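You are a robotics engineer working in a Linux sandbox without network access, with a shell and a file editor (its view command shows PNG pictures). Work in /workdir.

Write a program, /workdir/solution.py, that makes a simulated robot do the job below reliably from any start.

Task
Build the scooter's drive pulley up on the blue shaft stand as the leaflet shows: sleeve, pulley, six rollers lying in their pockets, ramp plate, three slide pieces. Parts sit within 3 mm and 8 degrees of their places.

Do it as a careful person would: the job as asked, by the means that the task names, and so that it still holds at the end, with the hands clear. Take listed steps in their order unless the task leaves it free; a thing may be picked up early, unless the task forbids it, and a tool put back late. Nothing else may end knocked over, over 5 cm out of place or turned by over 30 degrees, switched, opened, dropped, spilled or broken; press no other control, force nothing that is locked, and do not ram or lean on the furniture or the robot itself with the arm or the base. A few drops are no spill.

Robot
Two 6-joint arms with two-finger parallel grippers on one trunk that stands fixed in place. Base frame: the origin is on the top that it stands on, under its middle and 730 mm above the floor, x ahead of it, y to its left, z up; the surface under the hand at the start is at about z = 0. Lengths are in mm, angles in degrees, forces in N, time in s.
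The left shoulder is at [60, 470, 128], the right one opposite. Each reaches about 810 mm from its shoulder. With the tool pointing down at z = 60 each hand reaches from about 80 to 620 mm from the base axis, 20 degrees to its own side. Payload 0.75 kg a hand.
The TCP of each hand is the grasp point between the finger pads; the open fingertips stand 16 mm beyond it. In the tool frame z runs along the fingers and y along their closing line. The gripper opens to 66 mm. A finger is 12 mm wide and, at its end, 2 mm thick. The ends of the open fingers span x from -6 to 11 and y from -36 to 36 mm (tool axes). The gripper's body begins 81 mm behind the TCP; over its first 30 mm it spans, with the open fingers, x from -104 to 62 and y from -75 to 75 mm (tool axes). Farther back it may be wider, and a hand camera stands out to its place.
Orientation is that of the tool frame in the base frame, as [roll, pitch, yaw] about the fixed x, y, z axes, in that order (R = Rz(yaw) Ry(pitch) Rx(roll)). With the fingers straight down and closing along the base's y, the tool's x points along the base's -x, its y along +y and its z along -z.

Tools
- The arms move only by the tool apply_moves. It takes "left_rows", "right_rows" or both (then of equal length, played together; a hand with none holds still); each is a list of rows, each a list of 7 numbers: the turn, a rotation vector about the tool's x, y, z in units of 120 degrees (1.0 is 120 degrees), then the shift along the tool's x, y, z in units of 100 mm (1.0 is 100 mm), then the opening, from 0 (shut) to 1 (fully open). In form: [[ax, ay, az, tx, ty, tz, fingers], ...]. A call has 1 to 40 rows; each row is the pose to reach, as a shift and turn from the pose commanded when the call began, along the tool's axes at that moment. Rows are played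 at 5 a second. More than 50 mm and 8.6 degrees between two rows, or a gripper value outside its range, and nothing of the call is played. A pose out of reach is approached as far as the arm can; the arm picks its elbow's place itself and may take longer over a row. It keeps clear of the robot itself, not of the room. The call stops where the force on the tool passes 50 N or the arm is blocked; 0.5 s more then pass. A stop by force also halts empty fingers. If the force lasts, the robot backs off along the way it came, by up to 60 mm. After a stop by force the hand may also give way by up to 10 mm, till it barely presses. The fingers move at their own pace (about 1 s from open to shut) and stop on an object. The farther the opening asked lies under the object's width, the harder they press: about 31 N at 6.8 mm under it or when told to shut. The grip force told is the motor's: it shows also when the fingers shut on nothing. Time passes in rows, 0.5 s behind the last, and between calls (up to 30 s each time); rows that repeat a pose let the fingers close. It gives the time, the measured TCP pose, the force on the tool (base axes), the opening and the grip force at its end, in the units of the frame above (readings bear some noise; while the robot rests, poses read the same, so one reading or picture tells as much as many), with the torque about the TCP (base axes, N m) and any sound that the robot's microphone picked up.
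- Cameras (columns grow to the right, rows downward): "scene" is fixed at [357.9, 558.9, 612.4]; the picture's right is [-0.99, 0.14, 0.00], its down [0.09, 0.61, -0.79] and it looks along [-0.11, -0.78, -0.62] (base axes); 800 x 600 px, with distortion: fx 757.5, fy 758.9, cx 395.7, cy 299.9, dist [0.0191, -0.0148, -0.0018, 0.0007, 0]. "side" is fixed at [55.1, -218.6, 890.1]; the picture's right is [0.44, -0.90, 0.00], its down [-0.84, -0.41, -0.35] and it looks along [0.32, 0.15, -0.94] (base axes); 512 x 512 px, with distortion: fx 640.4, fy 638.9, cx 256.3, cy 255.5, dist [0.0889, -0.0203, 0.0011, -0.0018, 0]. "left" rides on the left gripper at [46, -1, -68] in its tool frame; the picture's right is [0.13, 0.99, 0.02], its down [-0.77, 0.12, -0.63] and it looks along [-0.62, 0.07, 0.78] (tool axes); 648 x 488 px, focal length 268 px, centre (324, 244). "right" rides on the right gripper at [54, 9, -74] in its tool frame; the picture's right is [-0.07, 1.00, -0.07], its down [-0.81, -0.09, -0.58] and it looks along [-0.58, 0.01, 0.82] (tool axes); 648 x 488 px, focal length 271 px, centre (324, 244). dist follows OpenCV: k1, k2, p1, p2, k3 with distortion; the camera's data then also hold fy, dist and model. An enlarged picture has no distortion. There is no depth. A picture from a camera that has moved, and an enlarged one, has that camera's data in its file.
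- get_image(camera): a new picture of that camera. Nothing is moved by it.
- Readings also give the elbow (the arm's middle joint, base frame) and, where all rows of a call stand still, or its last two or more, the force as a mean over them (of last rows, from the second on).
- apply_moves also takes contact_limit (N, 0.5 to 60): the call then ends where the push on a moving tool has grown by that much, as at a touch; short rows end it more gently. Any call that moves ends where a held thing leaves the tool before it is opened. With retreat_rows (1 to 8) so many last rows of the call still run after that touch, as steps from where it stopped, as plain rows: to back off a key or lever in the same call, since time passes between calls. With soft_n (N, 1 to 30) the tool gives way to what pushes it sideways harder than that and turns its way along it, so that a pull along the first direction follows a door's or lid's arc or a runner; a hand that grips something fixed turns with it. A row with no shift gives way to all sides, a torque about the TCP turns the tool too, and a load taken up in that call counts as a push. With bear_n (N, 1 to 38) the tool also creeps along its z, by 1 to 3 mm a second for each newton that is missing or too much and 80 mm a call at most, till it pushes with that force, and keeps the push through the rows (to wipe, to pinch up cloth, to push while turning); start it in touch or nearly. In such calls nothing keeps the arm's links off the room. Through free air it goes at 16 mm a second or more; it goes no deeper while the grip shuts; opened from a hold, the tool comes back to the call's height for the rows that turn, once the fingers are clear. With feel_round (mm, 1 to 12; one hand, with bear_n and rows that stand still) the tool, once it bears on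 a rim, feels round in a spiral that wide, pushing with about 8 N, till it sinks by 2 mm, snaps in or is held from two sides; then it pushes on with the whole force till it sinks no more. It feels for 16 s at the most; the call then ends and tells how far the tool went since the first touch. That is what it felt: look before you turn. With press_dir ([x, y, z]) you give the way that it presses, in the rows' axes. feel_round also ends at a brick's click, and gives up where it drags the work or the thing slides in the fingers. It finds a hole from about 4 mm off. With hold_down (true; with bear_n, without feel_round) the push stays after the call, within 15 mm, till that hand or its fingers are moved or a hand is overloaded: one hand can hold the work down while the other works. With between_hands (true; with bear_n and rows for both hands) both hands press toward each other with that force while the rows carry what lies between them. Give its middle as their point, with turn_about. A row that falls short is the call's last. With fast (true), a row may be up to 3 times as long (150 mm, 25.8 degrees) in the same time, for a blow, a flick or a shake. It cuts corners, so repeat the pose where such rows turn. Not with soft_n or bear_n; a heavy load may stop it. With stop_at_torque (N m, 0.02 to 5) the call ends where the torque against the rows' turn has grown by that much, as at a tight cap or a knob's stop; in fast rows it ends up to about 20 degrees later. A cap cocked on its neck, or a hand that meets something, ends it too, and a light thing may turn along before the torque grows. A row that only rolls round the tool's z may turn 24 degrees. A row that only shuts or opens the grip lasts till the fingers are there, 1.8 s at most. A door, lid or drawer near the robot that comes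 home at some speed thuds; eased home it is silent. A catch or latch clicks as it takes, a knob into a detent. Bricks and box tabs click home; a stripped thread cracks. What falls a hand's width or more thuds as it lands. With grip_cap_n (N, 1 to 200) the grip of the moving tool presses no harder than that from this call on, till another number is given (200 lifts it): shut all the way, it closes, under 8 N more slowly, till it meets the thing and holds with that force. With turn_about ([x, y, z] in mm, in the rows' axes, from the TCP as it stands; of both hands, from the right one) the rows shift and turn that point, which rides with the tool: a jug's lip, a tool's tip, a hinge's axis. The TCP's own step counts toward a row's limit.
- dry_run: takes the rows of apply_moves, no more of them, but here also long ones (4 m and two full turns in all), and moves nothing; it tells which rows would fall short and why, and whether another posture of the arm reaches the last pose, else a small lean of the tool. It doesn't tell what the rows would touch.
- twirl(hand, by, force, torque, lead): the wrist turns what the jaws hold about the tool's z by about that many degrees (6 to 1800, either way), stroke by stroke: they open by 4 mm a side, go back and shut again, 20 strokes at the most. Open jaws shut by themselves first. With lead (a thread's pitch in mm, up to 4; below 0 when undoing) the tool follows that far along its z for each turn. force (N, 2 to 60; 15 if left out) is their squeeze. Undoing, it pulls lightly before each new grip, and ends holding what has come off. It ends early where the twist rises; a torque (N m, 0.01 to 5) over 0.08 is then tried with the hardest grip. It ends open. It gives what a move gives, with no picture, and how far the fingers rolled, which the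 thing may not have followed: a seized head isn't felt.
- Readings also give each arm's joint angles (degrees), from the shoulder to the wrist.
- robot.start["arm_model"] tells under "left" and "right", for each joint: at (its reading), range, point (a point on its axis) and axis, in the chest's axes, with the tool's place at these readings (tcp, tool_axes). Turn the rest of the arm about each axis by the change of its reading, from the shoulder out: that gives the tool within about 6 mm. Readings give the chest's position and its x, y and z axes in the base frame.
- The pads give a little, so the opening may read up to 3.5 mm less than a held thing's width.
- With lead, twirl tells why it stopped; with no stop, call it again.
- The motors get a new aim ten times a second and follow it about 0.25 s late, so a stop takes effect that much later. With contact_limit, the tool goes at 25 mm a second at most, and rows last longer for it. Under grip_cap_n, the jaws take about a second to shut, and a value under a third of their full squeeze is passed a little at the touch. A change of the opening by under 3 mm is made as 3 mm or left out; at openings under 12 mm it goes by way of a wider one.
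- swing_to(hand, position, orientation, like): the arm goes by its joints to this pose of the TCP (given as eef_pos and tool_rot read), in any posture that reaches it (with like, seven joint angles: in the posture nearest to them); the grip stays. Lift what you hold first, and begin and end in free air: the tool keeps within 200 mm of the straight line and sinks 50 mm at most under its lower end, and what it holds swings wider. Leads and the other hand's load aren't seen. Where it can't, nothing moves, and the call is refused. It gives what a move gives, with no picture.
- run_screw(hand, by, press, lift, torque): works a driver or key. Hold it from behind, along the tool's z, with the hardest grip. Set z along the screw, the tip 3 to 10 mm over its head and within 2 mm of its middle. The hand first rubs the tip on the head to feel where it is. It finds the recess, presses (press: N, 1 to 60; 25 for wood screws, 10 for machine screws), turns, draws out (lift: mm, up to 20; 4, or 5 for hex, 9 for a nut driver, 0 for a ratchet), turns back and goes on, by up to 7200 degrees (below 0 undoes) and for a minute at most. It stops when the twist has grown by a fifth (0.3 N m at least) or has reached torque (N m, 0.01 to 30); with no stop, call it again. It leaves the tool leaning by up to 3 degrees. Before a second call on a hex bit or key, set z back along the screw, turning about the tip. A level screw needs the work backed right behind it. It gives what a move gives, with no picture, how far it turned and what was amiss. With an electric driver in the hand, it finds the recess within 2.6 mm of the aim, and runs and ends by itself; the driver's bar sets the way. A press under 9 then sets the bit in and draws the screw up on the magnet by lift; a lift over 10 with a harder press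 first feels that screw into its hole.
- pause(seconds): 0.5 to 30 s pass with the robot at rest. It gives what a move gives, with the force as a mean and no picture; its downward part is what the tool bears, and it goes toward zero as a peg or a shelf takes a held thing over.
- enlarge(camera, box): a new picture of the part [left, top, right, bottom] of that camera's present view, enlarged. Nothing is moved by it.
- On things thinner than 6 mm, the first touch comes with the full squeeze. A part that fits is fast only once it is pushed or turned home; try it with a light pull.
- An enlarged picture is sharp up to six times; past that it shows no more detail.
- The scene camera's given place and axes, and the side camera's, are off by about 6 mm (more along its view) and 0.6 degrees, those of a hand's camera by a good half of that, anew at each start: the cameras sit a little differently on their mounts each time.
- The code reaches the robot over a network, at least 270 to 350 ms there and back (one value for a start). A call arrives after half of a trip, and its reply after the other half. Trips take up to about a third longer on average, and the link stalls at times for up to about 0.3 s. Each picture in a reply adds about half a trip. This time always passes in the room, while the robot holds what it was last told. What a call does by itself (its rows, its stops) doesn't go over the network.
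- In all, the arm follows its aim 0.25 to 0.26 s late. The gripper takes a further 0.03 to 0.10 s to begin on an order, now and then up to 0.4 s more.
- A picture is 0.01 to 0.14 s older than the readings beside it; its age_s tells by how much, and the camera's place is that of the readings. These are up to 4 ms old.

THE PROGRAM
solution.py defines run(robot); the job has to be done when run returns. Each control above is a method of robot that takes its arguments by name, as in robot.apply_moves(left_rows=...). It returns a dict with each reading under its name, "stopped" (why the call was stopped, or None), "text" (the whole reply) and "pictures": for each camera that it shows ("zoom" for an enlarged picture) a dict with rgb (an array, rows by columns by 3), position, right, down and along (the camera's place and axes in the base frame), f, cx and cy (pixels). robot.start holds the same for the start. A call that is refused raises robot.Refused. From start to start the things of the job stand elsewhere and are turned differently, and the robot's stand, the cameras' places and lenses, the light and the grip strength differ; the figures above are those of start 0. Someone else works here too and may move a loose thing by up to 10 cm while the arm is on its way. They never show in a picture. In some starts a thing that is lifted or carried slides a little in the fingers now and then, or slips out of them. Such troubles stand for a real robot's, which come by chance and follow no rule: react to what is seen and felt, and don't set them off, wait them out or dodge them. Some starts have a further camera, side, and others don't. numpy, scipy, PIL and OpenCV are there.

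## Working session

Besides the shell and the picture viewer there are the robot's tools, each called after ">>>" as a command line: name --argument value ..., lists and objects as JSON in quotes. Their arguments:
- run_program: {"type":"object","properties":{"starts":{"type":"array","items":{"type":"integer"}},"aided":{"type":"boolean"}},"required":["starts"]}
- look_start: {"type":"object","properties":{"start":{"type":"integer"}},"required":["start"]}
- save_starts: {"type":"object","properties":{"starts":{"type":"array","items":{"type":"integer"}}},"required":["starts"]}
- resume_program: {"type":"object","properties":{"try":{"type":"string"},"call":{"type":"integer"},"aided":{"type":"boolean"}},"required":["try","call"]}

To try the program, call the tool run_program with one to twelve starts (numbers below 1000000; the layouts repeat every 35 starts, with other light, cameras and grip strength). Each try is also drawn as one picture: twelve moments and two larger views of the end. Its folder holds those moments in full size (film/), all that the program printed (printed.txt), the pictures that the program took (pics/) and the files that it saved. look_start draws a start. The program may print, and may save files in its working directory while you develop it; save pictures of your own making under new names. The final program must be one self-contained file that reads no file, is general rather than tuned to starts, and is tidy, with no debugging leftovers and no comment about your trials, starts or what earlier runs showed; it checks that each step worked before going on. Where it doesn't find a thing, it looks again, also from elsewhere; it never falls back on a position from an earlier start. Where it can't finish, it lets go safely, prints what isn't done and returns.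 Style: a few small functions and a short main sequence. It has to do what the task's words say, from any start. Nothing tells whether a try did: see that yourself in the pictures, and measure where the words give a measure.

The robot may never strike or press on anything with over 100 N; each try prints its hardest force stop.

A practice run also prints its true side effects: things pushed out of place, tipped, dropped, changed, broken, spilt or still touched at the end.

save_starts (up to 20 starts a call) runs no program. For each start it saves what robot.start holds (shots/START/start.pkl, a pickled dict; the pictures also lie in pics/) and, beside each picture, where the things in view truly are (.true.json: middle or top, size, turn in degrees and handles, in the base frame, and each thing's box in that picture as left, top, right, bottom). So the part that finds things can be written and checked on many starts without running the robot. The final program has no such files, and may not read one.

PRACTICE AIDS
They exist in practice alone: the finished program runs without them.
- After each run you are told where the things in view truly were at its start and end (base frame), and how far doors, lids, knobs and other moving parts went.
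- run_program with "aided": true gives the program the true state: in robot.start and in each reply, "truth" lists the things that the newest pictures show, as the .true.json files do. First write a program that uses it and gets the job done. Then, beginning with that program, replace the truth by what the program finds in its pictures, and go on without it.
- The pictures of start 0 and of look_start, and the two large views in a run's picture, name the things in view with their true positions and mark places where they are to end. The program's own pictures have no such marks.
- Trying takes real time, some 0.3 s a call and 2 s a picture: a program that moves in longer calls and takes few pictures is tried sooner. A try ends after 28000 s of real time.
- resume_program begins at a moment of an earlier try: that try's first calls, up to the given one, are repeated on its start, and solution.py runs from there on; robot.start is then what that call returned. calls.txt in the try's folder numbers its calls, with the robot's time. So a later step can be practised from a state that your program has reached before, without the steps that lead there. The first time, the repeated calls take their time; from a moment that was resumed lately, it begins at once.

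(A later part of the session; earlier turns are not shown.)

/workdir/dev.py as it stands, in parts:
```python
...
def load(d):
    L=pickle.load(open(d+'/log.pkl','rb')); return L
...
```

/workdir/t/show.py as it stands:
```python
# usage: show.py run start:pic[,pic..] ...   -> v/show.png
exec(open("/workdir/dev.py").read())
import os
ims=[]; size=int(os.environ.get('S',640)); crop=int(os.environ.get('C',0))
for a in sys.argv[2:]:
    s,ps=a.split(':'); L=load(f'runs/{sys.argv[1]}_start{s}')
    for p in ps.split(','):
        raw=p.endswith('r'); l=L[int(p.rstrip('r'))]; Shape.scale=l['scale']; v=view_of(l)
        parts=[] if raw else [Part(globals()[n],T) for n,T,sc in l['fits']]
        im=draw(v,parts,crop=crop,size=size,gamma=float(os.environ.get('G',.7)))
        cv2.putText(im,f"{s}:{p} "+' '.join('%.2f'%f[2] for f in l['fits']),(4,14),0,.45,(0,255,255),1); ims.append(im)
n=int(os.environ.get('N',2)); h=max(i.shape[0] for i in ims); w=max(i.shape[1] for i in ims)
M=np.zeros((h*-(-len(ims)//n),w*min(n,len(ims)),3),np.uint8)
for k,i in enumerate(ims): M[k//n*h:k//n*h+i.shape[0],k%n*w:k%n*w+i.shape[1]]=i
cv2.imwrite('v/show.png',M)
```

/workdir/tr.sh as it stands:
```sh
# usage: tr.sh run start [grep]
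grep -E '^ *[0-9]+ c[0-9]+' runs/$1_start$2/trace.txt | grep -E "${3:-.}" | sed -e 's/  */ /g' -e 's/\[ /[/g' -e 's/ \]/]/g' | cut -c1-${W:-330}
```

>>> run_program --starts '[0,1,2,3]' --aided true

```text
start 0: the program ran to its end; ended at 2160 s after 771 calls; force stops 0; side effects: none; picture: runs/014_start0/film.png
truly, at the start (base frame, mm): blue shaft stand middle [301.0, -51.0, 39.0], turned -99.0 degrees; steel sleeve middle [423.0, -76.0, 26.0], turned 135.0 degrees; drive pulley middle [273.0, 101.0, 29.0], turned 112.0 degrees; gold ramp plate middle [377.0, -226.0, 14.0], turned 96.0 degrees; red roller middle [251.0, -168.0, 17.0], turned 172.0 degrees; red roller middle [252.0, -196.0, 17.0], turned 166.0 degrees; red roller middle [437.0, 38.0, 17.0], turned 47.0 degrees; red roller middle [216.0, -151.0, 17.0], turned 159.0 degrees; red roller middle [189.0, -193.0, 17.0], turned 157.0 degrees; red roller middle [379.0, -141.0, 17.0], turned -61.0 degrees; black slide piece middle [416.0, -132.0, 19.0], turned 161.0 degrees; black slide piece middle [245.0, -240.0, 19.0], turned 98.0 degrees; black slide piece middle [153.0, -263.0, 19.0], turned 65.0 degrees; pulley parts board middle [304.0, -66.0, 10.0], turned -98.0 degrees; pulley leaflet middle [578.0, -59.0, 133.0], turned -94.0 degrees
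truly, at the end (base frame, mm): blue shaft stand middle [304.0, -46.0, 39.0], turned -100.0 degrees; steel sleeve middle [303.0, -46.0, 37.0], turned 167.0 degrees; drive pulley middle [303.0, -46.0, 41.0], turned 10.0 degrees; gold ramp plate middle [304.0, -46.0, 61.0], turned 11.0 degrees; red roller middle [251.0, -165.0, 17.0], turned 172.0 degrees; red roller middle [280.0, -64.0, 41.0], turned -140.0 degrees; red roller middle [326.0, -27.0, 41.0], turned -140.0 degrees; red roller middle [276.0, -36.0, 41.0], turned -20.0 degrees; red roller middle [299.0, -17.0, 41.0], turned 100.0 degrees; red roller middle [330.0, -55.0, 41.0], turned -20.0 degrees; black slide piece middle [418.0, -128.0, 19.0], turned 160.0 degrees; black slide piece middle [277.0, -16.0, 56.0], turned 130.0 degrees; black slide piece middle [343.0, -38.0, 57.0], turned 11.0 degrees; pulley parts board middle [305.0, -64.0, 10.0], turned -98.0 degrees; pulley leaflet middle [578.0, -59.0, 133.0], turned -94.0 degrees
pulley: the stand is no longer where it was
slide pieces: it does not go in
slide pieces: it does not go in
slide pieces: it does not go in
slide pieces: it does not go in
e "solution.py", line 1279, in run
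    build(bench, step)
    ~~~~~^^^^^^^^^^^^^
  File "solution.py", line 1272, in build
    raise Trouble('too many attempts')
<run_path>.Trouble: too many attempts

start 1: the program ran to its end; ended at 857 s after 245 calls; force stops 0; side effects: none; picture: runs/014_start1/film.png
truly, at the start (base frame, mm): blue shaft stand middle [196.0, 80.0, 38.0], turned -136.0 degrees; steel sleeve middle [380.0, -13.0, 24.0], turned 69.0 degrees; drive pulley middle [211.0, 265.0, 28.0], turned -80.0 degrees; gold ramp plate middle [372.0, -118.0, 13.0], turned 46.0 degrees; red roller middle [221.0, -69.0, 16.0], turned -170.0 degrees; red roller middle [227.0, -117.0, 16.0], turned -173.0 degrees; red roller middle [233.0, -165.0, 16.0], turned -173.0 degrees; red roller middle [161.0, -61.0, 16.0], turned -166.0 degrees; red roller middle [169.0, -123.0, 16.0], turned 2.0 degrees; red roller middle [178.0, -155.0, 16.0], turned -162.0 degrees; black slide piece middle [356.0, 182.0, 18.0], turned 107.0 degrees; black slide piece middle [316.0, 153.0, 18.0], turned -110.0 degrees; black slide piece middle [295.0, 266.0, 18.0], turned 125.0 degrees; pulley leaflet middle [528.0, 75.0, 131.0], turned -83.0 degrees; pulley parts board middle [247.0, 42.0, 9.0], turned -83.0 degrees
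truly, at the end (base frame, mm): blue shaft stand middle [196.0, 80.0, 38.0], turned -136.0 degrees; steel sleeve middle [196.0, 80.0, 36.0], turned 12.0 degrees; drive pulley middle [196.0, 80.0, 39.0], turned 129.0 degrees; gold ramp plate middle [196.0, 80.0, 59.0], turned -111.0 degrees; red roller middle [221.0, -69.0, 16.0], turned -170.0 degrees; red roller middle [227.0, -117.0, 16.0], turned -172.0 degrees; red roller middle [233.0, -165.0, 16.0], turned -172.0 degrees; red roller middle [218.0, 98.0, 40.0], turned 39.0 degrees; red roller middle [169.0, -124.0, 16.0], turned 2.0 degrees; red roller middle [178.0, -155.0, 16.0], turned -161.0 degrees; black slide piece middle [182.0, 42.0, 54.0], turned -111.0 degrees; black slide piece middle [171.0, 111.0, 54.0], turned 129.0 degrees; black slide piece middle [236.0, 86.0, 54.0], turned 9.0 degrees; pulley parts board middle [247.0, 42.0, 8.0], turned -83.0 degrees; pulley leaflet middle [528.0, 75.0, 131.0], turned -83.0 degrees; red checked napkin middle [170.0, -655.0, 23.0], its own corners [[27.0, -681.0, 16.0], [161.0, -737.0, 0.0], [303.0, -702.0, -1.0], [223.0, -531.0, -1.0]], 27% lying open
end

start 2: the program ran to its end; ended at 1195 s after 341 calls; force stops 0; side effects: none; picture: runs/014_start2/film.png
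truly, at the start (base frame, mm): blue shaft stand middle [323.0, 51.0, 37.0], turned -100.0 degrees; steel sleeve middle [412.0, 269.0, 23.0], turned -102.0 degrees; drive pulley middle [315.0, 283.0, 27.0], turned 45.0 degrees; gold ramp plate middle [444.0, -68.0, 13.0], turned 112.0 degrees; red roller middle [322.0, -54.0, 16.0], turned -7.0 degrees; red roller middle [377.0, 126.0, 16.0], turned -67.0 degrees; red roller middle [316.0, -132.0, 16.0], turned 3.0 degrees; red roller middle [313.0, -85.0, 16.0], turned 3.0 degrees; red roller middle [256.0, -89.0, 16.0], turned -168.0 degrees; red roller middle [259.0, -130.0, 16.0], turned -174.0 degrees; black slide piece middle [253.0, -41.0, 17.0], turned 93.0 degrees; black slide piece middle [370.0, -77.0, 17.0], turned -117.0 degrees; black slide piece middle [467.0, 200.0, 17.0], turned -150.0 degrees; pulley parts board middle [341.0, 69.0, 8.0], turned -86.0 degrees; pulley leaflet middle [628.0, 89.0, 131.0], turned -86.0 degrees
truly, at the end (base frame, mm): blue shaft stand middle [323.0, 50.0, 37.0], turned -100.0 degrees; steel sleeve middle [323.0, 50.0, 35.0], turned -57.0 degrees; drive pulley middle [323.0, 50.0, 39.0], turned 122.0 degrees; gold ramp plate middle [324.0, 50.0, 58.0], turned -118.0 degrees; red roller middle [322.0, -54.0, 16.0], turned -7.0 degrees; red roller middle [323.0, 77.0, 38.0], turned 94.0 degrees; red roller middle [299.0, 35.0, 39.0], turned 33.0 degrees; red roller middle [313.0, -85.0, 16.0], turned 4.0 degrees; red roller middle [298.0, 63.0, 39.0], turned 153.0 degrees; red roller middle [259.0, -130.0, 16.0], turned -175.0 degrees; black slide piece middle [303.0, 83.0, 53.0], turned 122.0 degrees; black slide piece middle [305.0, 16.0, 53.0], turned -118.0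 degrees; black slide piece middle [362.0, 51.0, 53.0], turned 2.0 degrees; pulley parts board middle [342.0, 69.0, 8.0], turned -86.0 degrees; pulley leaflet middle [628.0, 89.0, 131.0], turned -86.0 degrees; red checked napkin middle [225.0, -622.0, 23.0], its own corners [[81.0, -640.0, 16.0], [212.0, -704.0, 0.0], [356.0, -677.0, -1.0], [285.0, -502.0, -1.0]], 27% lying open
slide pieces: it is no longer where it was
slide pieces: it is no longer where it was
end

start 3: the program ran to its end; ended at 845 s after 214 calls; force stops 0; side effects: none; picture: runs/014_start3/film.png
truly, at the start (base frame, mm): blue shaft stand middle [252.0, -15.0, 32.0], turned -90.0 degrees; steel sleeve middle [354.0, 90.0, 19.0], turned -62.0 degrees; drive pulley middle [197.0, 160.0, 22.0], turned 135.0 degrees; gold ramp plate middle [386.0, -36.0, 8.0], turned -84.0 degrees; red roller middle [231.0, -96.0, 11.0], turned 5.0 degrees; red roller middle [251.0, -125.0, 11.0], turned 18.0 degrees; red roller middle [238.0, -184.0, 11.0], turned -1.0 degrees; red roller middle [176.0, -109.0, 11.0], turned 8.0 degrees; red roller middle [178.0, -148.0, 11.0], turned 5.0 degrees; red roller middle [182.0, -195.0, 11.0], turned 5.0 degrees; black slide piece middle [403.0, -174.0, 12.0], turned -39.0 degrees; black slide piece middle [422.0, -189.0, 5.0], turned 93.0 degrees; black slide piece middle [325.0, 210.0, 12.0], turned 109.0 degrees; pulley leaflet middle [542.0, 45.0, 127.0], turned -85.0 degrees; pulley parts board middle [260.0, 10.0, 3.0], turned -85.0 degrees
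truly, at the end (base frame, mm): blue shaft stand middle [252.0, -15.0, 32.0], turned -90.0 degrees; steel sleeve middle [252.0, -15.0, 30.0], turned 126.0 degrees; drive pulley middle [198.0, 160.0, 22.0], turned 135.0 degrees; gold ramp plate middle [386.0, -36.0, 8.0], turned -84.0 degrees; red roller middle [231.0, -97.0, 11.0], turned 4.0 degrees; red roller middle [252.0, -125.0, 11.0], turned 18.0 degrees; red roller middle [238.0, -184.0, 11.0], turned 2.0 degrees; red roller middle [176.0, -109.0, 11.0], turned 8.0 degrees; red roller middle [179.0, -148.0, 11.0], turned 4.0 degrees; red roller middle [182.0, -195.0, 11.0], turned 4.0 degrees; black slide piece middle [403.0, -174.0, 12.0], turned -39.0 degrees; black slide piece middle [422.0, -189.0, 5.0], turned 93.0 degrees; black slide piece middle [325.0, 210.0, 12.0], turned 109.0 degrees; pulley parts board middle [261.0, 10.0, 3.0], turned -85.0 degrees; pulley leaflet middle [542.0, 45.0, 127.0], turned -85.0 degrees
pulley: the stand is no longer where it was
pulley: the stand is no longer where it was
pulley: the stand is no longer where it was
pulley: the stand is no longer where it was
e "solution.py", line 1279, in run
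    build(bench, step)
    ~~~~~^^^^^^^^^^^^^
  File "solution.py", line 1272, in build
    raise Trouble('too many attempts')
<run_path>.Trouble: too many attempts
```

```bash
cd /workdir; sh tr.sh 014 3 'Sleeved|TROU' | head -5; sh tr.sh 014 0 'Sleeved|TROU|empty|plan|in hand|sink' | cut -c1-170 | head -80
```

```text
 325 c83 p28 locate SleevedStand [233. -25.2 31.7] yaw 64.5 tilt 0.0 score 0.00 moved [-10.5 -9. 0.] 
 325 c83 p28 TROUBLE sight_assembly the stand is no longer where it was
 355 c93 p29 TROUBLE sight_assembly the stand is no longer where it was
 488 c123 p41 locate SleevedStand [233. -28.2 31.7] yaw 62.4 tilt 0.0 score 0.00 moved [-10.5 -12. 0.] 
 488 c123 p41 TROUBLE sight_assembly the stand is no longer where it was
 277 c59 p23 plan right final=True cost 0.0=0.0+0.0 w 24 open 36 lean 1,0 
 297 c68 p27 in hand [-0.8 -0.1 0.1] [0.1 -1. 0.]
 316 c77 p27 sink 0.5 [0.6 -0.1 17.6]2N [-0. 0.1 9.6]1N [0.6 0.1 1.3]2N [0.7 0.3 0.5]12N 
 325 c82 p28 empty_seats sleeve 0 
 325 c82 p28 plan left final=True cost 0.8=0.6+0.2 w 37 open 49 lean 10,10 
 363 c93 p31 locate SleevedStand [294.2 -49.1 36.3] yaw 147.2 tilt 0.0 score 0.51 moved [-1.4 0.8 -0.] 
 371 c95 p32 locate SleevedStand [283.6 -61.9 36.4] yaw 0.0 tilt 0.0 score 0.00 moved [-12. -12. 0.] 
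 371 c95 p32 TROUBLE sight_assembly the stand is no longer where it was
 401 c105 p33 TROUBLE sight_assembly the stand is no longer where it was
 401 c105 p33 empty_seats pulley 1 
 451 c121 p40 plan left final=True cost 0.8=0.6+0.2 w 37 open 49 lean 10,10 
 514 c130 p43 locate SleevedStand [295.7 -50.6 36.3] yaw -107.1 tilt 0.0 score 0.70 moved [0.1 -0.7 -0.1] 
 525 c133 p44 locate SleevedStand [295.5 -49.8 36.2] yaw 57.1 tilt 0.1 score 0.61 moved [-0.1 0.1 -0.1] 
 525 c134 p45 in hand [0.3 0.1 -0.9] [-0. -0.4 0.2]
 552 c144 p45 sink -0.8 [-0.6 -0.7 20.2]-2N [-0.1 0.2 11.8]-2N [0. 0.2 4.7]-1N [-1.1 -0.7 -0.8]-0N 
 559 c149 p46 empty_seats pulley 0 
 571 c153 p48 plan right final=True cost 1.4=0.4+1.0 w 15 open 27 lean 16,0 
 610 c165 p52 in hand [-0.3 -0.1 0.1] [-0.2 0. 0.]
 620 c169 p52 sink -1.0 [-0.5 0.4 15.2]1N [-0.2 -0.5 6.7]1N [0.7 0.3 -1.]1N 
 628 c174 p53 empty_seats rollers 1 
 645 c178 p55 plan right final=True cost 1.0=0.0+1.0 w 15 open 27 lean 1,0 
 669 c187 p59 in hand [-0.2 0.2 0.1] [0.1 -0. 0.1]
 679 c191 p59 sink 0.1 [-0.9 0. 10.9]2N [-0.3 -0.6 1.3]2N [-0.2 0.2 0.1]7N 
 687 c196 p60 empty_seats rollers 3 
 703 c200 p62 plan right final=True cost 1.0=0.0+1.0 w 15 open 27 lean 3,0 
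 732 c211 p66 in hand [-0.6 -0.4 -0.1] [0. 0. 0.]
 743 c215 p66 sink 0.4 [-1. -1.2 12.6]2N [-0.7 -0.5 4.1]3N [0.2 0.4 0.4]8N 
 751 c220 p67 empty_seats rollers 1 
 763 c224 p69 plan right final=True cost 1.0=0.0+1.0 w 15 open 27 lean 2,0 
 793 c235 p73 in hand [-2.4 0.2 0.] [-0. -0. 0.1]
 804 c239 p73 sink -0.7 [-0.2 -1.1 13.7]2N [0.4 -0.4 5.]2N [0.9 0.4 -0.7]10N 
 812 c244 p74 empty_seats rollers 2 
 828 c248 p76 plan right final=True cost 2.1=1.1+1.0 w 15 open 22 lean 4,0 
 856 c258 p80 in hand [-0.7 0.3 0.] [0.2 0. 0.1]
 874 c265 p80 sink 1.1 [-0.6 0.3 14.3]1N [0.3 0.5 6.5]2N [0.2 0.7 1.1]6N [0.6 1. 1.1]11N 
 885 c270 p81 empty_seats rollers 0 
 885 c270 p81 plan right final=True cost 0.5=0.5+0.0 w 30 open 42 lean 1,0 
 925 c282 p86 in hand [0.2 -0.2 -0.5] [-0. -0.2 1.6]
 941 c286 p86 sink -0.1 [1.5 -1.4 14.7]0N [0.3 -0.4 7.3]1N [0.7 -0.6 -0.1]2N 
 949 c291 p87 empty_seats ramp plate 0 
 965 c295 p89 plan right final=True cost 0.5=0.0+0.5 w 20 open 32 lean 5,0 
 993 c305 p93 in hand [-0.1 0.1 0.1] [-0.1 -2.4 0.1]
1003 c309 p93 sink 12.4 [-1.4 -0.9 15.9]2N [-0.5 -0.1 12.9]6N [-0.4 0.1 12.4]9N 
1011 c313 p93 sink 12.1 [-1.2 0.6 12.7]4N [-0.8 1.1 12.1]13N 
1021 c318 p93 sink 5.1 [-1.1 0.2 8.9]2N [0.2 0.4 5.5]6N [-0. 1. 5.1]8N 
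1033 c323 p93 sink 12.5 [-1.5 -0.1 12.5]18N 
1039 c328 p96 in hand [-0. 0. 0.] [-0. 0. 0.1]
1051 c332 p96 sink 18.6 [-0.6 0.5 19.1]9N [-0.7 0.8 18.6]13N 
1059 c336 p96 sink 18.8 [0.2 0.7 19.3]6N [0.5 0.8 18.8]9N 
1067 c340 p96 sink 18.6 [-0.4 0.7 19.]5N [0.2 0.9 18.6]11N 
1075 c344 p96 sink 18.2 [-0.3 0.6 18.5]7N [-0.3 0.8 18.2]12N 
1081 c349 p99 in hand [-0.1 -0. 0.1] [-0. 0.3 0.]
1095 c354 p99 sink 0.8 [-1. -0.3 14.7]2N [-0.2 -0.3 6.9]2N [-0.5 0.1 0.8]3N 
1102 c359 p100 empty_seats slide pieces 2 
1116 c363 p102 plan right final=True cost 0.6=0.1+0.5 w 20 open 32 lean 5,0 
1142 c373 p106 in hand [3.8 0.4 0.1] [0.1 4.8 0.]
1155 c377 p106 sink 19.3 [0.4 1.7 20.1]10N [1.4 2.5 19.3]12N 
1163 c381 p106 sink 19.2 [-0. 1.6 19.7]7N [0.3 2.2 19.2]10N 
1173 c386 p106 sink 13.7 [-0.1 0.9 19.1]4N [0.4 1.4 14.3]11N [1.1 2. 13.7]13N 
1184 c391 p106 sink 13.8 [1.4 -0.7 14.6]6N [2. 0.1 13.8]13N 
1189 c396 p109 in hand [0.1 0.1 0.1] [0. 1.4 -0.]
1201 c400 p109 sink 13.9 [1.5 -0.4 15.4]2N [1.8 -0.1 13.9]10N 
1212 c405 p109 sink 13.8 [2. -1.5 14.3]5N [2.3 -0.5 13.8]13N 
1221 c409 p109 sink 13.7 [1.1 -0.3 14.3]5N [1.6 0.3 13.7]12N 
1229 c413 p109 sink 13.5 [1. 0. 13.6]10N [1.2 0.7 13.5]14N 
1234 c418 p112 in hand [0. 0. 0.1] [-0. 0.1 -0.]
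1242 c421 p112 sink 13.6 [1.2 -1.5 15.4]1N [1.3 -0.5 13.6]11N 
1251 c425 p112 sink 13.6 [1.6 -0.4 13.8]10N [1.9 -0.2 13.6]9N 
1259 c429 p112 sink 13.7 [1.5 -0.6 14.]10N [1.9 0.4 13.7]10N 
1267 c433 p112 sink 13.4 [1.2 0.1 14.2]6N [1.6 0.9 13.4]14N 
1271 c435 p112 TROUBLE fit_in it does not go in
1291 c444 p113 empty_seats slide pieces 3 
1307 c448 p115 plan right final=True cost 0.5=0.0+0.5 w 20 open 32 lean 3,0 
1348 c460 p119 in hand [-0.6 -0.1 -0.] [-0.1 0.7 -0.]
1357 c463 p119 sink 20.7 [0. 0.2 21.]12N [0.4 0.7 20.7]13N 
1365 c467 p119 sink 21.0 [-0.3 -0.4 21.5]8N [-0.2 0.3 21.]13N 
1373 c471 p119 sink 21.2 [-0.4 -0.2 21.6]7N [0.2 0.2 21.2]9N 
1381 c475 p119 sink 20.9 [-0.8 0. 21.2]10N [-0.6 0.4 20.9]13N 
1387 c480 p122 in hand [-0.1 -0.1 0.] [-0.1 -0.1 -0.]
1399 c484 p122 sink 20.6 [-0.6 0.7 21.1]9N [-0.4 0.9 20.6]13N 
```

```bash
cd /workdir && for s in 1 2; do sh tr.sh 014 $s 'Sleeved|TROU|empty|plan|in hand|sink' | cut -c1-150; done
```

```text
 285 c57 p21 plan right final=True cost 0.3=0.1+0.2 w 23 open 35 lean 9,10 
 310 c66 p25 in hand [-0.4 -0.1 0.2] [0.2 -1.7 -0.]
 334 c77 p25 sink 0.0 [0.1 -0.4 17.9]1N [0.2 -0.7 11.2]2N [-0.1 -0.7 4.8]1N [-0.1 0. 0.]2N 
 345 c82 p26 empty_seats sleeve 0 
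 345 c82 p26 plan left final=True cost 0.0=0.0+0.0 w 36 open 48 lean 0,0 
 403 c95 p29 locate SleevedStand [201.2 79.9 36.3] yaw -70.9 tilt 0.2 score 0.56 moved [-0.4 -1.3 0.2] 
 415 c98 p30 locate SleevedStand [201.7 81.2 36.1] yaw -42.1 tilt 0.1 score 0.62 moved [0.1 -0. 0.1] 
 415 c99 p31 in hand [-0.2 -0. 0.3] [0. -0.1 -0.2]
 441 c108 p31 sink -1.1 [-0.4 0.9 22.]-3N [-0.4 -0.1 13.3]-2N [-0.6 0.8 5.5]-2N [-0.2 0.1 -1.1]4N 
 451 c113 p32 empty_seats pulley 0 
 477 c119 p34 plan left final=True cost 1.0=0.0+1.0 w 15 open 27 lean 3,0 
 523 c131 p38 in hand [-0.1 -0.1 -0.] [0. 0. 0.]
 533 c135 p38 sink -0.4 [0.1 0. 15.6]2N [-0.4 0.1 7.7]2N [-0.1 0.6 -0.4]1N 
 543 c140 p39 empty_seats rollers 0 
 543 c140 p39 plan right final=True cost 1.2=0.5+0.7 w 29 open 41 lean 0,0 
 592 c153 p44 in hand [-0.1 0. -0.3] [-0.2 -0.1 -0.2]
 615 c160 p44 sink -1.4 [-0.5 0.2 15.9]-1N [-1. 0.3 8.6]-2N [-1.1 0.5 3.]-2N [-1. 0.5 -1.4]1N 
 626 c165 p45 empty_seats ramp plate 0 
 653 c171 p47 plan left final=True cost 1.0=0.0+1.0 w 19 open 31 lean 1,0 
 683 c181 p51 in hand [-0.1 -0.5 -0.] [0.2 -0.5 0.]
 697 c186 p51 sink 0.3 [-0.6 0.1 15.1]2N [0.1 -0.2 7.9]2N [0.4 0.1 0.3]2N 
 706 c191 p52 empty_seats slide pieces 2 
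 717 c195 p54 plan left final=True cost 1.0=0.0+1.0 w 19 open 31 lean 0,0 
 741 c204 p58 in hand [0.4 -0. 0.] [-0. -1.5 -0.1]
 757 c210 p58 sink 11.0 [0.9 -1.5 14.3]1N [1.2 -2.1 11.2]12N [1.1 -2.3 11.]14N 
 769 c215 p58 sink 0.6 [0.1 -0.6 8.4]1N [0.1 -0.3 0.6]3N 
 778 c220 p59 empty_seats slide pieces 1 
 793 c224 p61 plan left final=True cost 1.0=0.0+1.0 w 19 open 31 lean 4,0 
 834 c235 p65 in hand [-0.3 0.1 0.] [0.1 -3.7 -0.]
 847 c240 p65 sink -1.5 [0.1 0.9 12.7]2N [-0.2 -0.2 4.5]2N [0.3 -0.9 -1.5]6N 
 856 c245 p66 empty_seats slide pieces 0 
 274 c55 p21 plan left final=True cost 0.0=0.0+0.0 w 23 open 35 lean 0,0 
 307 c65 p25 in hand [-0.5 0.3 0.2] [0.2 -1.2 -0.]
 331 c75 p25 sink 0.8 [-0.6 0.4 23.5]2N [0.1 -0. 15.2]1N [-0.2 0.1 6.6]2N [-0. 0. 0.8]5N 
 339 c80 p26 empty_seats sleeve 0 
 339 c80 p26 plan left final=True cost 0.0=0.0+0.0 w 36 open 48 lean 0,0 
 377 c90 p29 locate SleevedStand [320.1 50.4 35.3] yaw -96.7 tilt 0.1 score 0.85 moved [1.7 -1.8 -0.] 
 387 c92 p30 locate SleevedStand [318.6 51.2 35.3] yaw 14.8 tilt 0.3 score 0.58 moved [0.1 -0.9 0.] 
 387 c93 p31 in hand [0. 0.2 -0.5] [0.1 -0.2 0.1]
 415 c103 p31 sink -0.1 [-0.9 0. 20.9]-2N [-0.1 0.1 12.6]-2N [-1. 0.6 3.3]-3N [-0.5 0.2 -0.1]2N 
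 424 c108 p32 empty_seats pulley 0 
 451 c113 p34 plan right final=True cost 1.0=0.0+1.0 w 14 open 26 lean 3,0 
 477 c122 p38 in hand [0.2 0.3 -0.] [-0.1 0. -0.1]
 486 c125 p38 sink -0.3 [-0.6 -2.2 7.6]-0N [-1.3 -1. -0.3]7N 
 497 c130 p39 empty_seats rollers 2 
 524 c136 p41 plan left final=True cost 1.2=0.2+1.0 w 14 open 26 lean 12,0 
 555 c148 p45 in hand [0.7 0.1 0.] [-0. 0. -0.]
 569 c153 p45 sink 0.4 [-0.8 -0. 13.6]2N [-0.6 -0.5 5.8]1N [-1. -0.4 0.4]5N 
 579 c158 p46 empty_seats rollers 1 
 606 c164 p48 plan left final=True cost 2.3=1.3+1.0 w 14 open 26 lean 14,0 
 657 c178 p52 in hand [-0.2 0.8 0.] [-0. 0. -0.]
 672 c184 p52 sink 0.7 [-0.5 1.5 15.1]2N [-0.3 1. 7.8]3N [-1.6 0.7 1.1]4N [-1.2 -0.7 0.7]4N 
 682 c189 p53 empty_seats rollers 0 
 682 c189 p53 plan right final=True cost 1.4=1.0+0.5 w 29 open 41 lean 10,10 
 741 c203 p58 in hand [0.3 0.1 -0.2] [-0.1 0.1 0.9]
 757 c208 p58 sink 0.9 [-0.1 -0.6 12.2]0N [0.8 0.1 8.7]2N [0.4 -0.7 0.9]1N 
 764 c213 p59 empty_seats ramp plate 0 
 789 c219 p61 plan left final=True cost 1.0=0.0+1.0 w 19 open 31 lean 2,0 
 825 c231 p65 in hand [-0. 0.1 0.1] [0.1 -2.1 0.]
 838 c236 p65 sink 0.3 [-0.5 -0.5 13.9]2N [0.1 -1. 5.3]4N [0.2 -0.7 0.3]9N 
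 847 c241 p66 empty_seats slide pieces 2 
 873 c247 p68 plan right final=True cost 4.9=3.9+1.0 w 19 open 31 lean 29,10 
 895 c250 p69 TROUBLE take it is no longer where it was
 906 c253 p70 empty_seats slide pieces 2 
 918 c257 p72 plan right final=True cost 1.0=0.0+1.0 w 19 open 31 lean 2,0 
 925 c259 p73 TROUBLE take it is no longer where it was
 936 c262 p74 empty_seats slide pieces 2 
1039 c284 p84 plan right final=True cost 1.0=0.0+1.0 w 19 open 31 lean 1,0 
1063 c293 p88 in hand [0.9 0.2 0.] [0. -2. 0.1]
1079 c299 p88 sink 0.9 [0.2 0.1 13.7]1N [-0.6 -0.5 3.1]-0N [-0.6 -0.7 1.]6N [-0.5 -0.6 0.9]7N 
1092 c304 p89 empty_seats slide pieces 1 
1106 c308 p91 plan left final=True cost 1.0=0.0+1.0 w 19 open 31 lean 2,0 
1146 c320 p95 in hand [0.6 0.1 0.] [0.1 0.9 -0.1]
1158 c324 p95 sink 10.5 [0.3 -1.5 16.]2N [0.1 -1.7 10.9]10N [0.5 -2. 10.5]14N 
1166 c328 p95 sink 9.2 [0. 0. 9.8]8N [0.1 -0.1 9.2]15N 
1174 c332 p95 sink 10.5 [1.3 -1.8 10.8]11N [1.4 -2. 10.5]15N 
1183 c336 p95 sink 0.7 [-0.2 -0.5 7.6]2N [-0. -0.7 0.7]4N 
1194 c341 p96 empty_seats slide pieces 0 
```

```bash
cd /workdir && S=440 N=3 python3 t/show.py 014 0:31,32,44 3:28 1:29,30 0:84,85 1:42
```

```text
(no output)
```

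View /workdir/v/show.png

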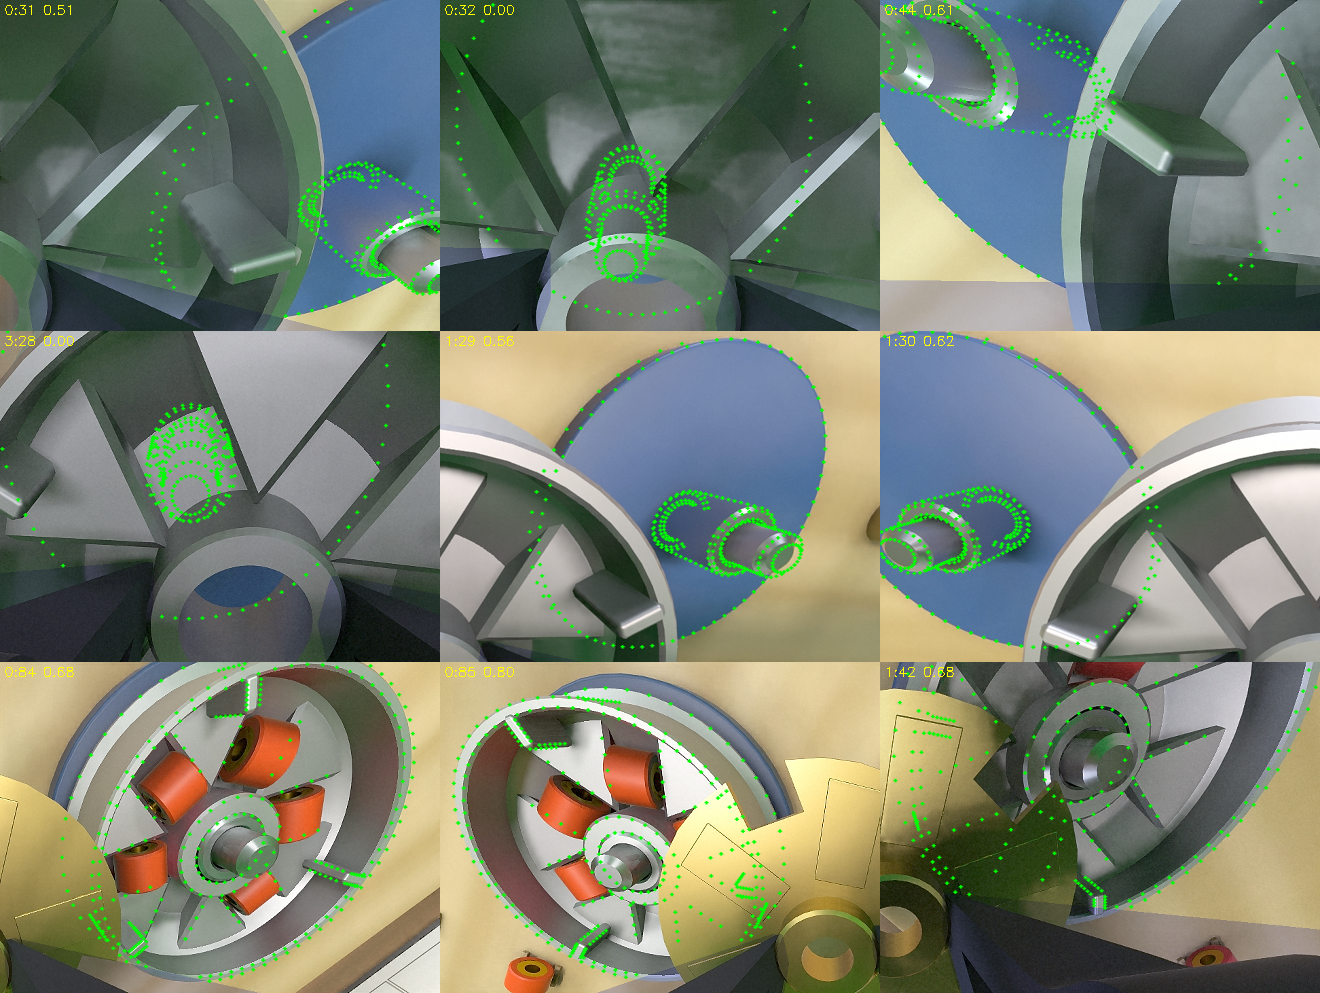

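```bash
cd /workdir && sh tr.sh 014 0 'p8[4-7] .*locate|p9[2369] .*locate|p100 |p10[356] .*locate|p113 .*locate'| cut -c1-150; S=440 N=3 G=.55 python3 t/show.py 014 0:87r,92r,93,100r,105r,106,113r,118r,119
```

```text
 915 c279 p84 locate Pulley [297.3 -52.2 35.1] yaw 17.5 tilt 0.1 score 0.68 moved [0.6 -1.6 -0.1] 
 925 c281 p85 locate Pulley [295.8 -51.1 35.2] yaw 17.8 tilt 0.1 score 0.80 moved [-0.9 -0.5 0.1] 
 925 c282 p86 locate Plate [369.6 -19.5 104.2] yaw 17.0 tilt 0.5 score 0.81 moved [-0.3 0.1 0.6] 
 949 c291 p87 locate Pulley [295.9 -51. 35.3] yaw 17.8 tilt 0.1 score 0.59 moved [-0.6 0.6 0.1] 
 949 c291 p87 locate Plate [295.7 -50.1 54.7] yaw 11.4 tilt 0.4 score 0.92 moved [-0.2 0.8 -0.9] 
 993 c304 p92 locate Pulley [296.8 -50.2 35.2] yaw 17.4 tilt 0.0 score 0.74 moved [0.9 0.7 -0.1] 
 993 c305 p93 locate Slide [346.4 -32. 91.] yaw 18.7 tilt 1.7 score 0.68 moved [0.1 0.1 -0.1] 
1039 c328 p96 locate Slide [348.8 -32.5 86.5] yaw 17.6 tilt 0.5 score 0.72 moved [-0. 0. -0.] 
1081 c349 p99 locate Slide [346.6 -25.6 93.] yaw 22.2 tilt 0.5 score 0.72 moved [0.1 0. -0.1] 
1102 c359 p100 locate Pulley [296.8 -48.9 35.7] yaw 28.9 tilt 0.1 score 0.77 moved [0.6 -0. 0.2] 
1102 c359 p100 locate Slide [332.7 -29.9 50.8] yaw 26.1 tilt 0.3 score 0.85 moved [-0. -0.9 -0.3] 
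1102 c359 p100 locate Slide [260. -28.6 50.9] yaw 144.0 tilt 0.6 score 0.31 moved [-1.7 -0.9 -0.2] 
1102 c359 p100 locate Slide [296.4 -89. 51.] yaw -91.7 tilt 1.0 score 0.45 moved [0.3 0.9 -0.2] 
1102 c359 p100 empty_seats slide pieces 2 
1130 c366 p103 locate Slide [413. -131.4 20.4] yaw 160.3 tilt 5.2 score 0.54 moved [1.8 -0.6 0.] 
1142 c372 p105 locate Pulley [297.4 -50.3 35.5] yaw 34.4 tilt 0.1 score 0.81 moved [0.5 -1.5 -0.2] 
1142 c373 p106 locate Slide [273.6 -60.6 92.1] yaw 148.4 tilt 4.6 score 0.57 moved [-3. 2.3 -0.1] 
1291 c444 p113 locate Pulley [296.9 -48.2 35.5] yaw 22.6 tilt 0.0 score 0.62 moved [-0.6 0.7 0.] 
1291 c444 p113 locate Slide [335. -33.8 51.] yaw 26.3 tilt 0.7 score 0.32 moved [0.2 -1.4 0.1] 
1291 c444 p113 locate Slide [261.4 -21.3 51.2] yaw 138.6 tilt 0.7 score 0.36 moved [-2.9 2. 0.3] 
1291 c444 p113 locate Slide [293. -87.9 51.] yaw -96.9 tilt 0.7 score 0.26 moved [1.4 0.9 0.] 
```

View /workdir/v/show.png

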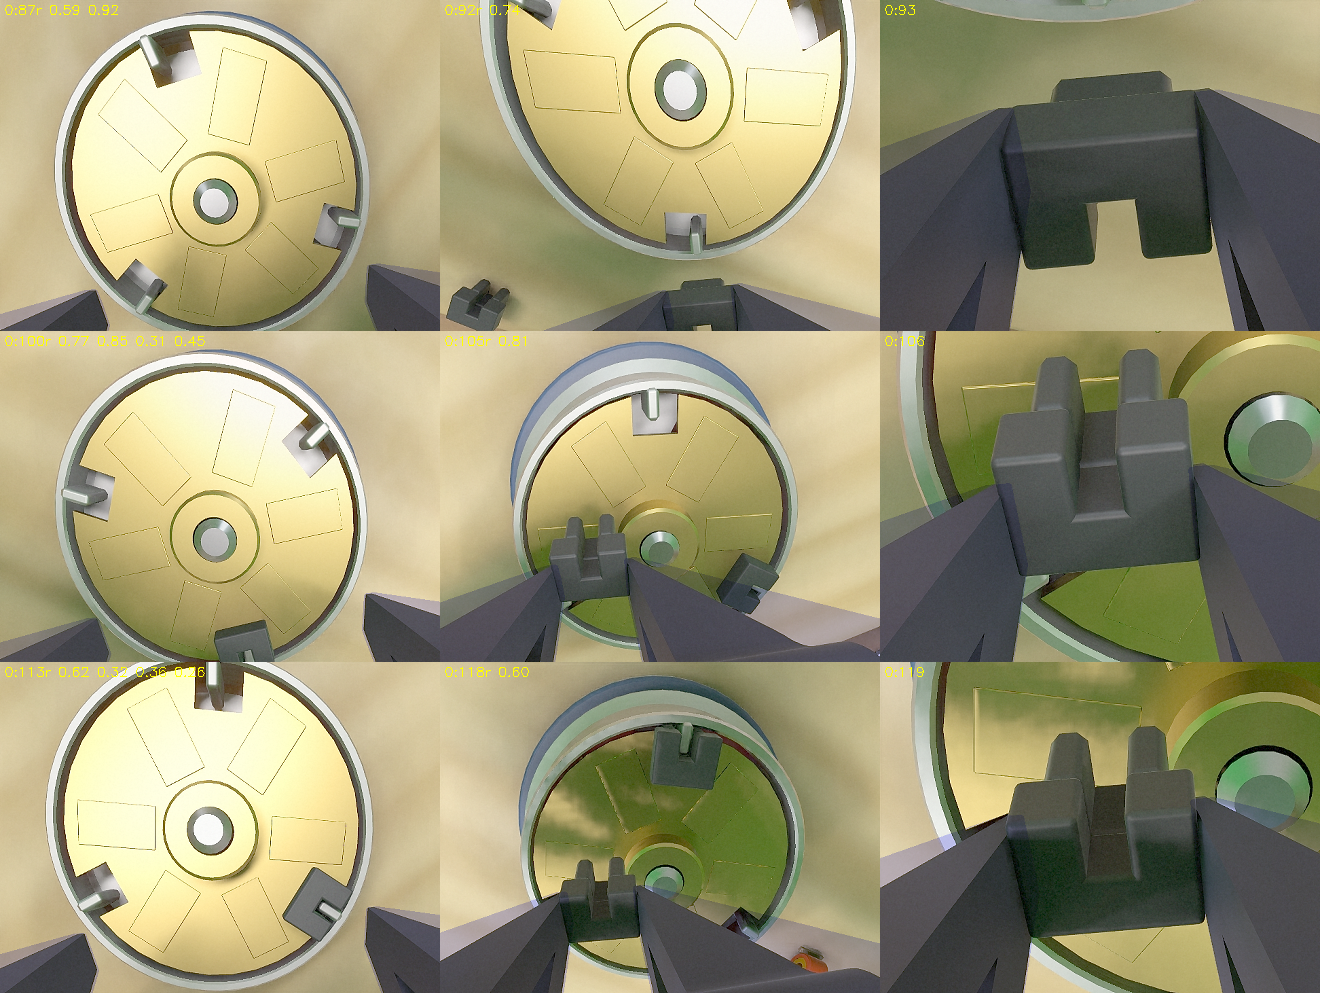

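```bash
cd /workdir && for s in 1 2; do sh tr.sh 014 $s 'locate (Pulley|Plate)' | cut -c1-90 | tail -11; done; python3 - <<'E'
import pickle
for s,r in((0,range(283,290)),(1,range(157,164)),(2,range(205,212))):
    C=pickle.load(open(f'runs/014_start{s}/calls.pkl','rb'))
    for i in r:
        n,st,R,_=C[i]; print(s,i+1,st[-2:],R['right_eef_pos'],R['right_tool_rot'],R['right_gripper_width'],R['right_force'])
E
sh tr.sh 014 2 'p(6[89]|7[23]) .*locate'; sh tr.sh 014 0 'p(10[23]) .*locate'; S=220 N=6 G=.5 python3 t/held.py 014 2:67,68,69,71,72,73 0:101,102,103,106,93,119
```

```text
 585 c150 p42 locate Pulley [200.2 81.1 35.9] yaw 9.0 tilt 0.1 score 0.68 moved [-1.4 0.5 
 592 c152 p43 locate Pulley [202.5 79.6 35.7] yaw 8.8 tilt 0.2 score 0.73 moved [0.9 -1. -
 592 c153 p44 locate Plate [272.4 9.2 105.1] yaw 130.1 tilt 0.4 score 0.78 moved [-0. -0.1
 626 c165 p45 locate Pulley [201.8 80.6 35.4] yaw 8.5 tilt 0.1 score 0.59 moved [0.4 0.2 -
 626 c165 p45 locate Plate [201.3 80. 54.2] yaw 9.2 tilt 0.3 score 0.93 moved [-0.5 -0.6 -
 683 c180 p50 locate Pulley [200.9 80.8 35.2] yaw 9.5 tilt 0.1 score 0.80 moved [-0.8 0.2 
 706 c191 p52 locate Pulley [201.2 80.5 35.4] yaw 9.7 tilt 0.1 score 0.73 moved [0.3 -0.3 
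 741 c203 p57 locate Pulley [201.4 81.1 35.7] yaw 9.2 tilt 0.1 score 0.77 moved [0.3 0.6 0
 778 c220 p59 locate Pulley [201.5 80.8 35.6] yaw 10.1 tilt 0.1 score 0.74 moved [-0. -0.3
 834 c234 p64 locate Pulley [201.2 80.4 35.6] yaw 9.6 tilt 0.0 score 0.74 moved [-0.2 -0.4
 856 c245 p66 locate Pulley [201.2 80.7 35.2] yaw 9.7 tilt 0.0 score 0.61 moved [-0. 0.2 -
 741 c203 p58 locate Plate [382.8 23. 87.9] yaw -0.2 tilt 0.2 score 0.78 moved [-0.1 0.2 0
 764 c213 p59 locate Pulley [316.4 52.5 34.6] yaw 2.0 tilt 0.1 score 0.55 moved [-0.1 0.6 
 764 c213 p59 locate Plate [317.4 51.5 53.6] yaw 2.3 tilt 0.2 score 0.91 moved [1.1 -1. -0
 825 c230 p64 locate Pulley [318.3 52.3 34.6] yaw 1.2 tilt 0.0 score 0.77 moved [2. -0.3 0
 847 c241 p66 locate Pulley [319.2 51.5 34.4] yaw 0.5 tilt 0.1 score 0.80 moved [0.9 -0.8 
 906 c253 p70 locate Pulley [316.6 52.7 34.2] yaw 1.5 tilt 0.0 score 0.72 moved [-2.6 1.3 
 936 c262 p74 locate Pulley [316.6 52.7 34.2] yaw 1.4 tilt 0.1 score 0.74 moved [-0. -0. 0
1063 c292 p87 locate Pulley [318. 53.7 34.3] yaw 1.6 tilt 0.1 score 0.84 moved [1.3 1. 0.1
1092 c304 p89 locate Pulley [317.8 52.1 34.4] yaw 0.9 tilt 0.1 score 0.77 moved [-0.2 -1.6
1146 c319 p94 locate Pulley [319.2 50.4 34.5] yaw 0.4 tilt 0.3 score 0.80 moved [1.4 -1.7 
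1194 c341 p96 locate Pulley [319.2 49.4 34.5] yaw 2.0 tilt 0.1 score 0.65 moved [-0.1 -0.9
0 284 ['sink', 'slide_to'] [305.1, -51.0, 84.9] [177.3, 2.0, 126.4] 27.5 [0.7, 0.6, 0.4]
0 285 ['sink', 'slide_to'] [303.8, -50.0, 77.5] [177.3, 1.7, 126.4] 26.9 [1.7, -1.2, 0.7]
0 286 ['sink', 'slide_to'] [304.1, -50.2, 70.1] [177.4, 1.7, 126.5] 26.9 [1.6, 0.4, 1.5]
0 287 ['bring', 'fit_in'] [304.1, -50.2, 70.1] [177.4, 1.7, 126.5] 26.9 [1.0, 1.1, 2.6]
0 288 ['fit_in', 'grip'] [304.4, -50.4, 70.0] [177.4, 1.9, 126.5] 35.7 [-0.8, -0.6, 1.1]
0 289 ['back_off', 'slide_to'] [303.9, -50.2, 114.6] [177.4, 2.0, 126.3] 35.7 [0.0, -0.2, -3.4]
0 290 ['empty_seats'] [317.4, -63.4, 121.9] [176.7, -7.9, 122.3] 65.7 [3.1, 6.3, 0.4]
1 158 ['sink', 'slide_to'] [194.8, 79.8, 82.4] [176.7, -1.9, 52.1] 27.5 [1.8, 10.0, -1.7]
1 159 ['sink', 'slide_to'] [194.7, 80.1, 76.7] [176.8, -1.9, 52.1] 27.5 [1.2, 5.9, -1.8]
1 160 ['sink', 'slide_to'] [194.8, 80.1, 72.3] [176.9, -2.0, 52.1] 27.4 [2.0, 10.6, 1.4]
1 161 ['bring', 'fit_in'] [194.8, 79.3, 72.4] [176.8, -1.7, 52.1] 27.4 [-0.1, -1.5, -3.8]
1 162 ['fit_in', 'grip'] [195.1, 80.4, 72.4] [176.9, -2.1, 52.0] 36.4 [1.3, 9.6, 0.3]
1 163 ['back_off', 'slide_to'] [195.0, 80.6, 120.6] [177.2, -2.5, 51.4] 36.4 [-2.4, -10.0, -2.6]
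1 164 ['empty_seats'] [187.8, 58.4, 137.8] [176.9, -11.7, 58.8] 66.0 [1.4, 9.3, 1.8]
2 206 ['sink', 'slide_to'] [323.9, 49.3, 82.4] [178.7, -10.2, 123.0] 26.8 [6.9, 11.2, 0.3]
2 207 ['sink', 'slide_to'] [324.9, 49.9, 79.0] [178.3, -10.4, 122.9] 26.8 [-0.2, 0.7, 2.0]
2 208 ['sink', 'slide_to'] [324.5, 49.1, 71.2] [178.5, -10.3, 122.8] 26.8 [1.7, 2.7, 0.9]
2 209 ['bring', 'fit_in'] [324.7, 49.1, 71.1] [178.4, -10.2, 122.8] 26.8 [0.6, 0.8, -1.2]
2 210 ['fit_in', 'grip'] [325.0, 49.9, 70.1] [178.2, -10.5, 122.8] 35.9 [4.3, 6.6, 3.1]
2 211 ['back_off', 'slide_to'] [328.1, 48.5, 121.6] [177.1, -10.9, 123.3] 35.8 [-0.9, -0.9, 1.1]
2 212 ['empty_seats'] [328.6, 34.7, 131.1] [178.2, -10.9, 120.1] 65.8 [5.6, 10.5, 1.9]
 873 c247 p68 locate Slide [245.8 -40.3 10.1] yaw 92.3 tilt 78.1 score 0.41 moved [7.5 0.3 -0.6] 
 873 c247 p68 locate Slide [245.7 -41.4 12.2] yaw -87.6 tilt 29.5 score 0.54 moved [7.4 -0.8 1.5] (7s)
 873 c247 p68 locate Slide [245.6 -41.4 12.3] yaw -88.1 tilt 29.4 score 0.52 moved [-0.1 0.1 0.1] 
 895 c250 p69 locate Slide [239.4 -33.2 12.4] yaw -79.5 tilt 28.7 score 0.25 moved [-6.2 8.2 0.1] 
 918 c257 p72 locate Slide [363.8 -74.3 16.2] yaw -117.1 tilt 1.4 score 0.83 moved [-3.7 1. 5.4] 
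 918 c257 p72 locate Slide [363.9 -74.5 16.3] yaw -117.1 tilt 2.4 score 0.83 moved [0.2 -0.2 0.1] 
 925 c259 p73 locate Slide [364.7 -74.7 16.2] yaw -117.0 tilt 3.2 score 0.46 moved [0.8 -0.2 -0.] 
1116 c363 p102 locate Slide [411.1 -130.8 19.8] yaw 162.7 tilt 6.0 score 0.86 moved [-4.2 -3.9 7.8] 
1116 c363 p102 locate Slide [411.2 -130.8 20.4] yaw 160.7 tilt 5.3 score 0.86 moved [0.1 0.1 0.6] 
1130 c366 p103 locate Slide [413. -131.4 20.4] yaw 160.3 tilt 5.2 score 0.54 moved [1.8 -0.6 0.] Traceback (most recent call last):
  File "/workdir/t/held.py", line 8, in <module>
    l=L[int(p)]; Shape.scale=l['scale']; v=view_of(l); n,T,sc=l['fits'][K]; P=Part(globals()[n],T)
                                                              ~~~~~~~~~^^^
IndexError: list index out of range
```

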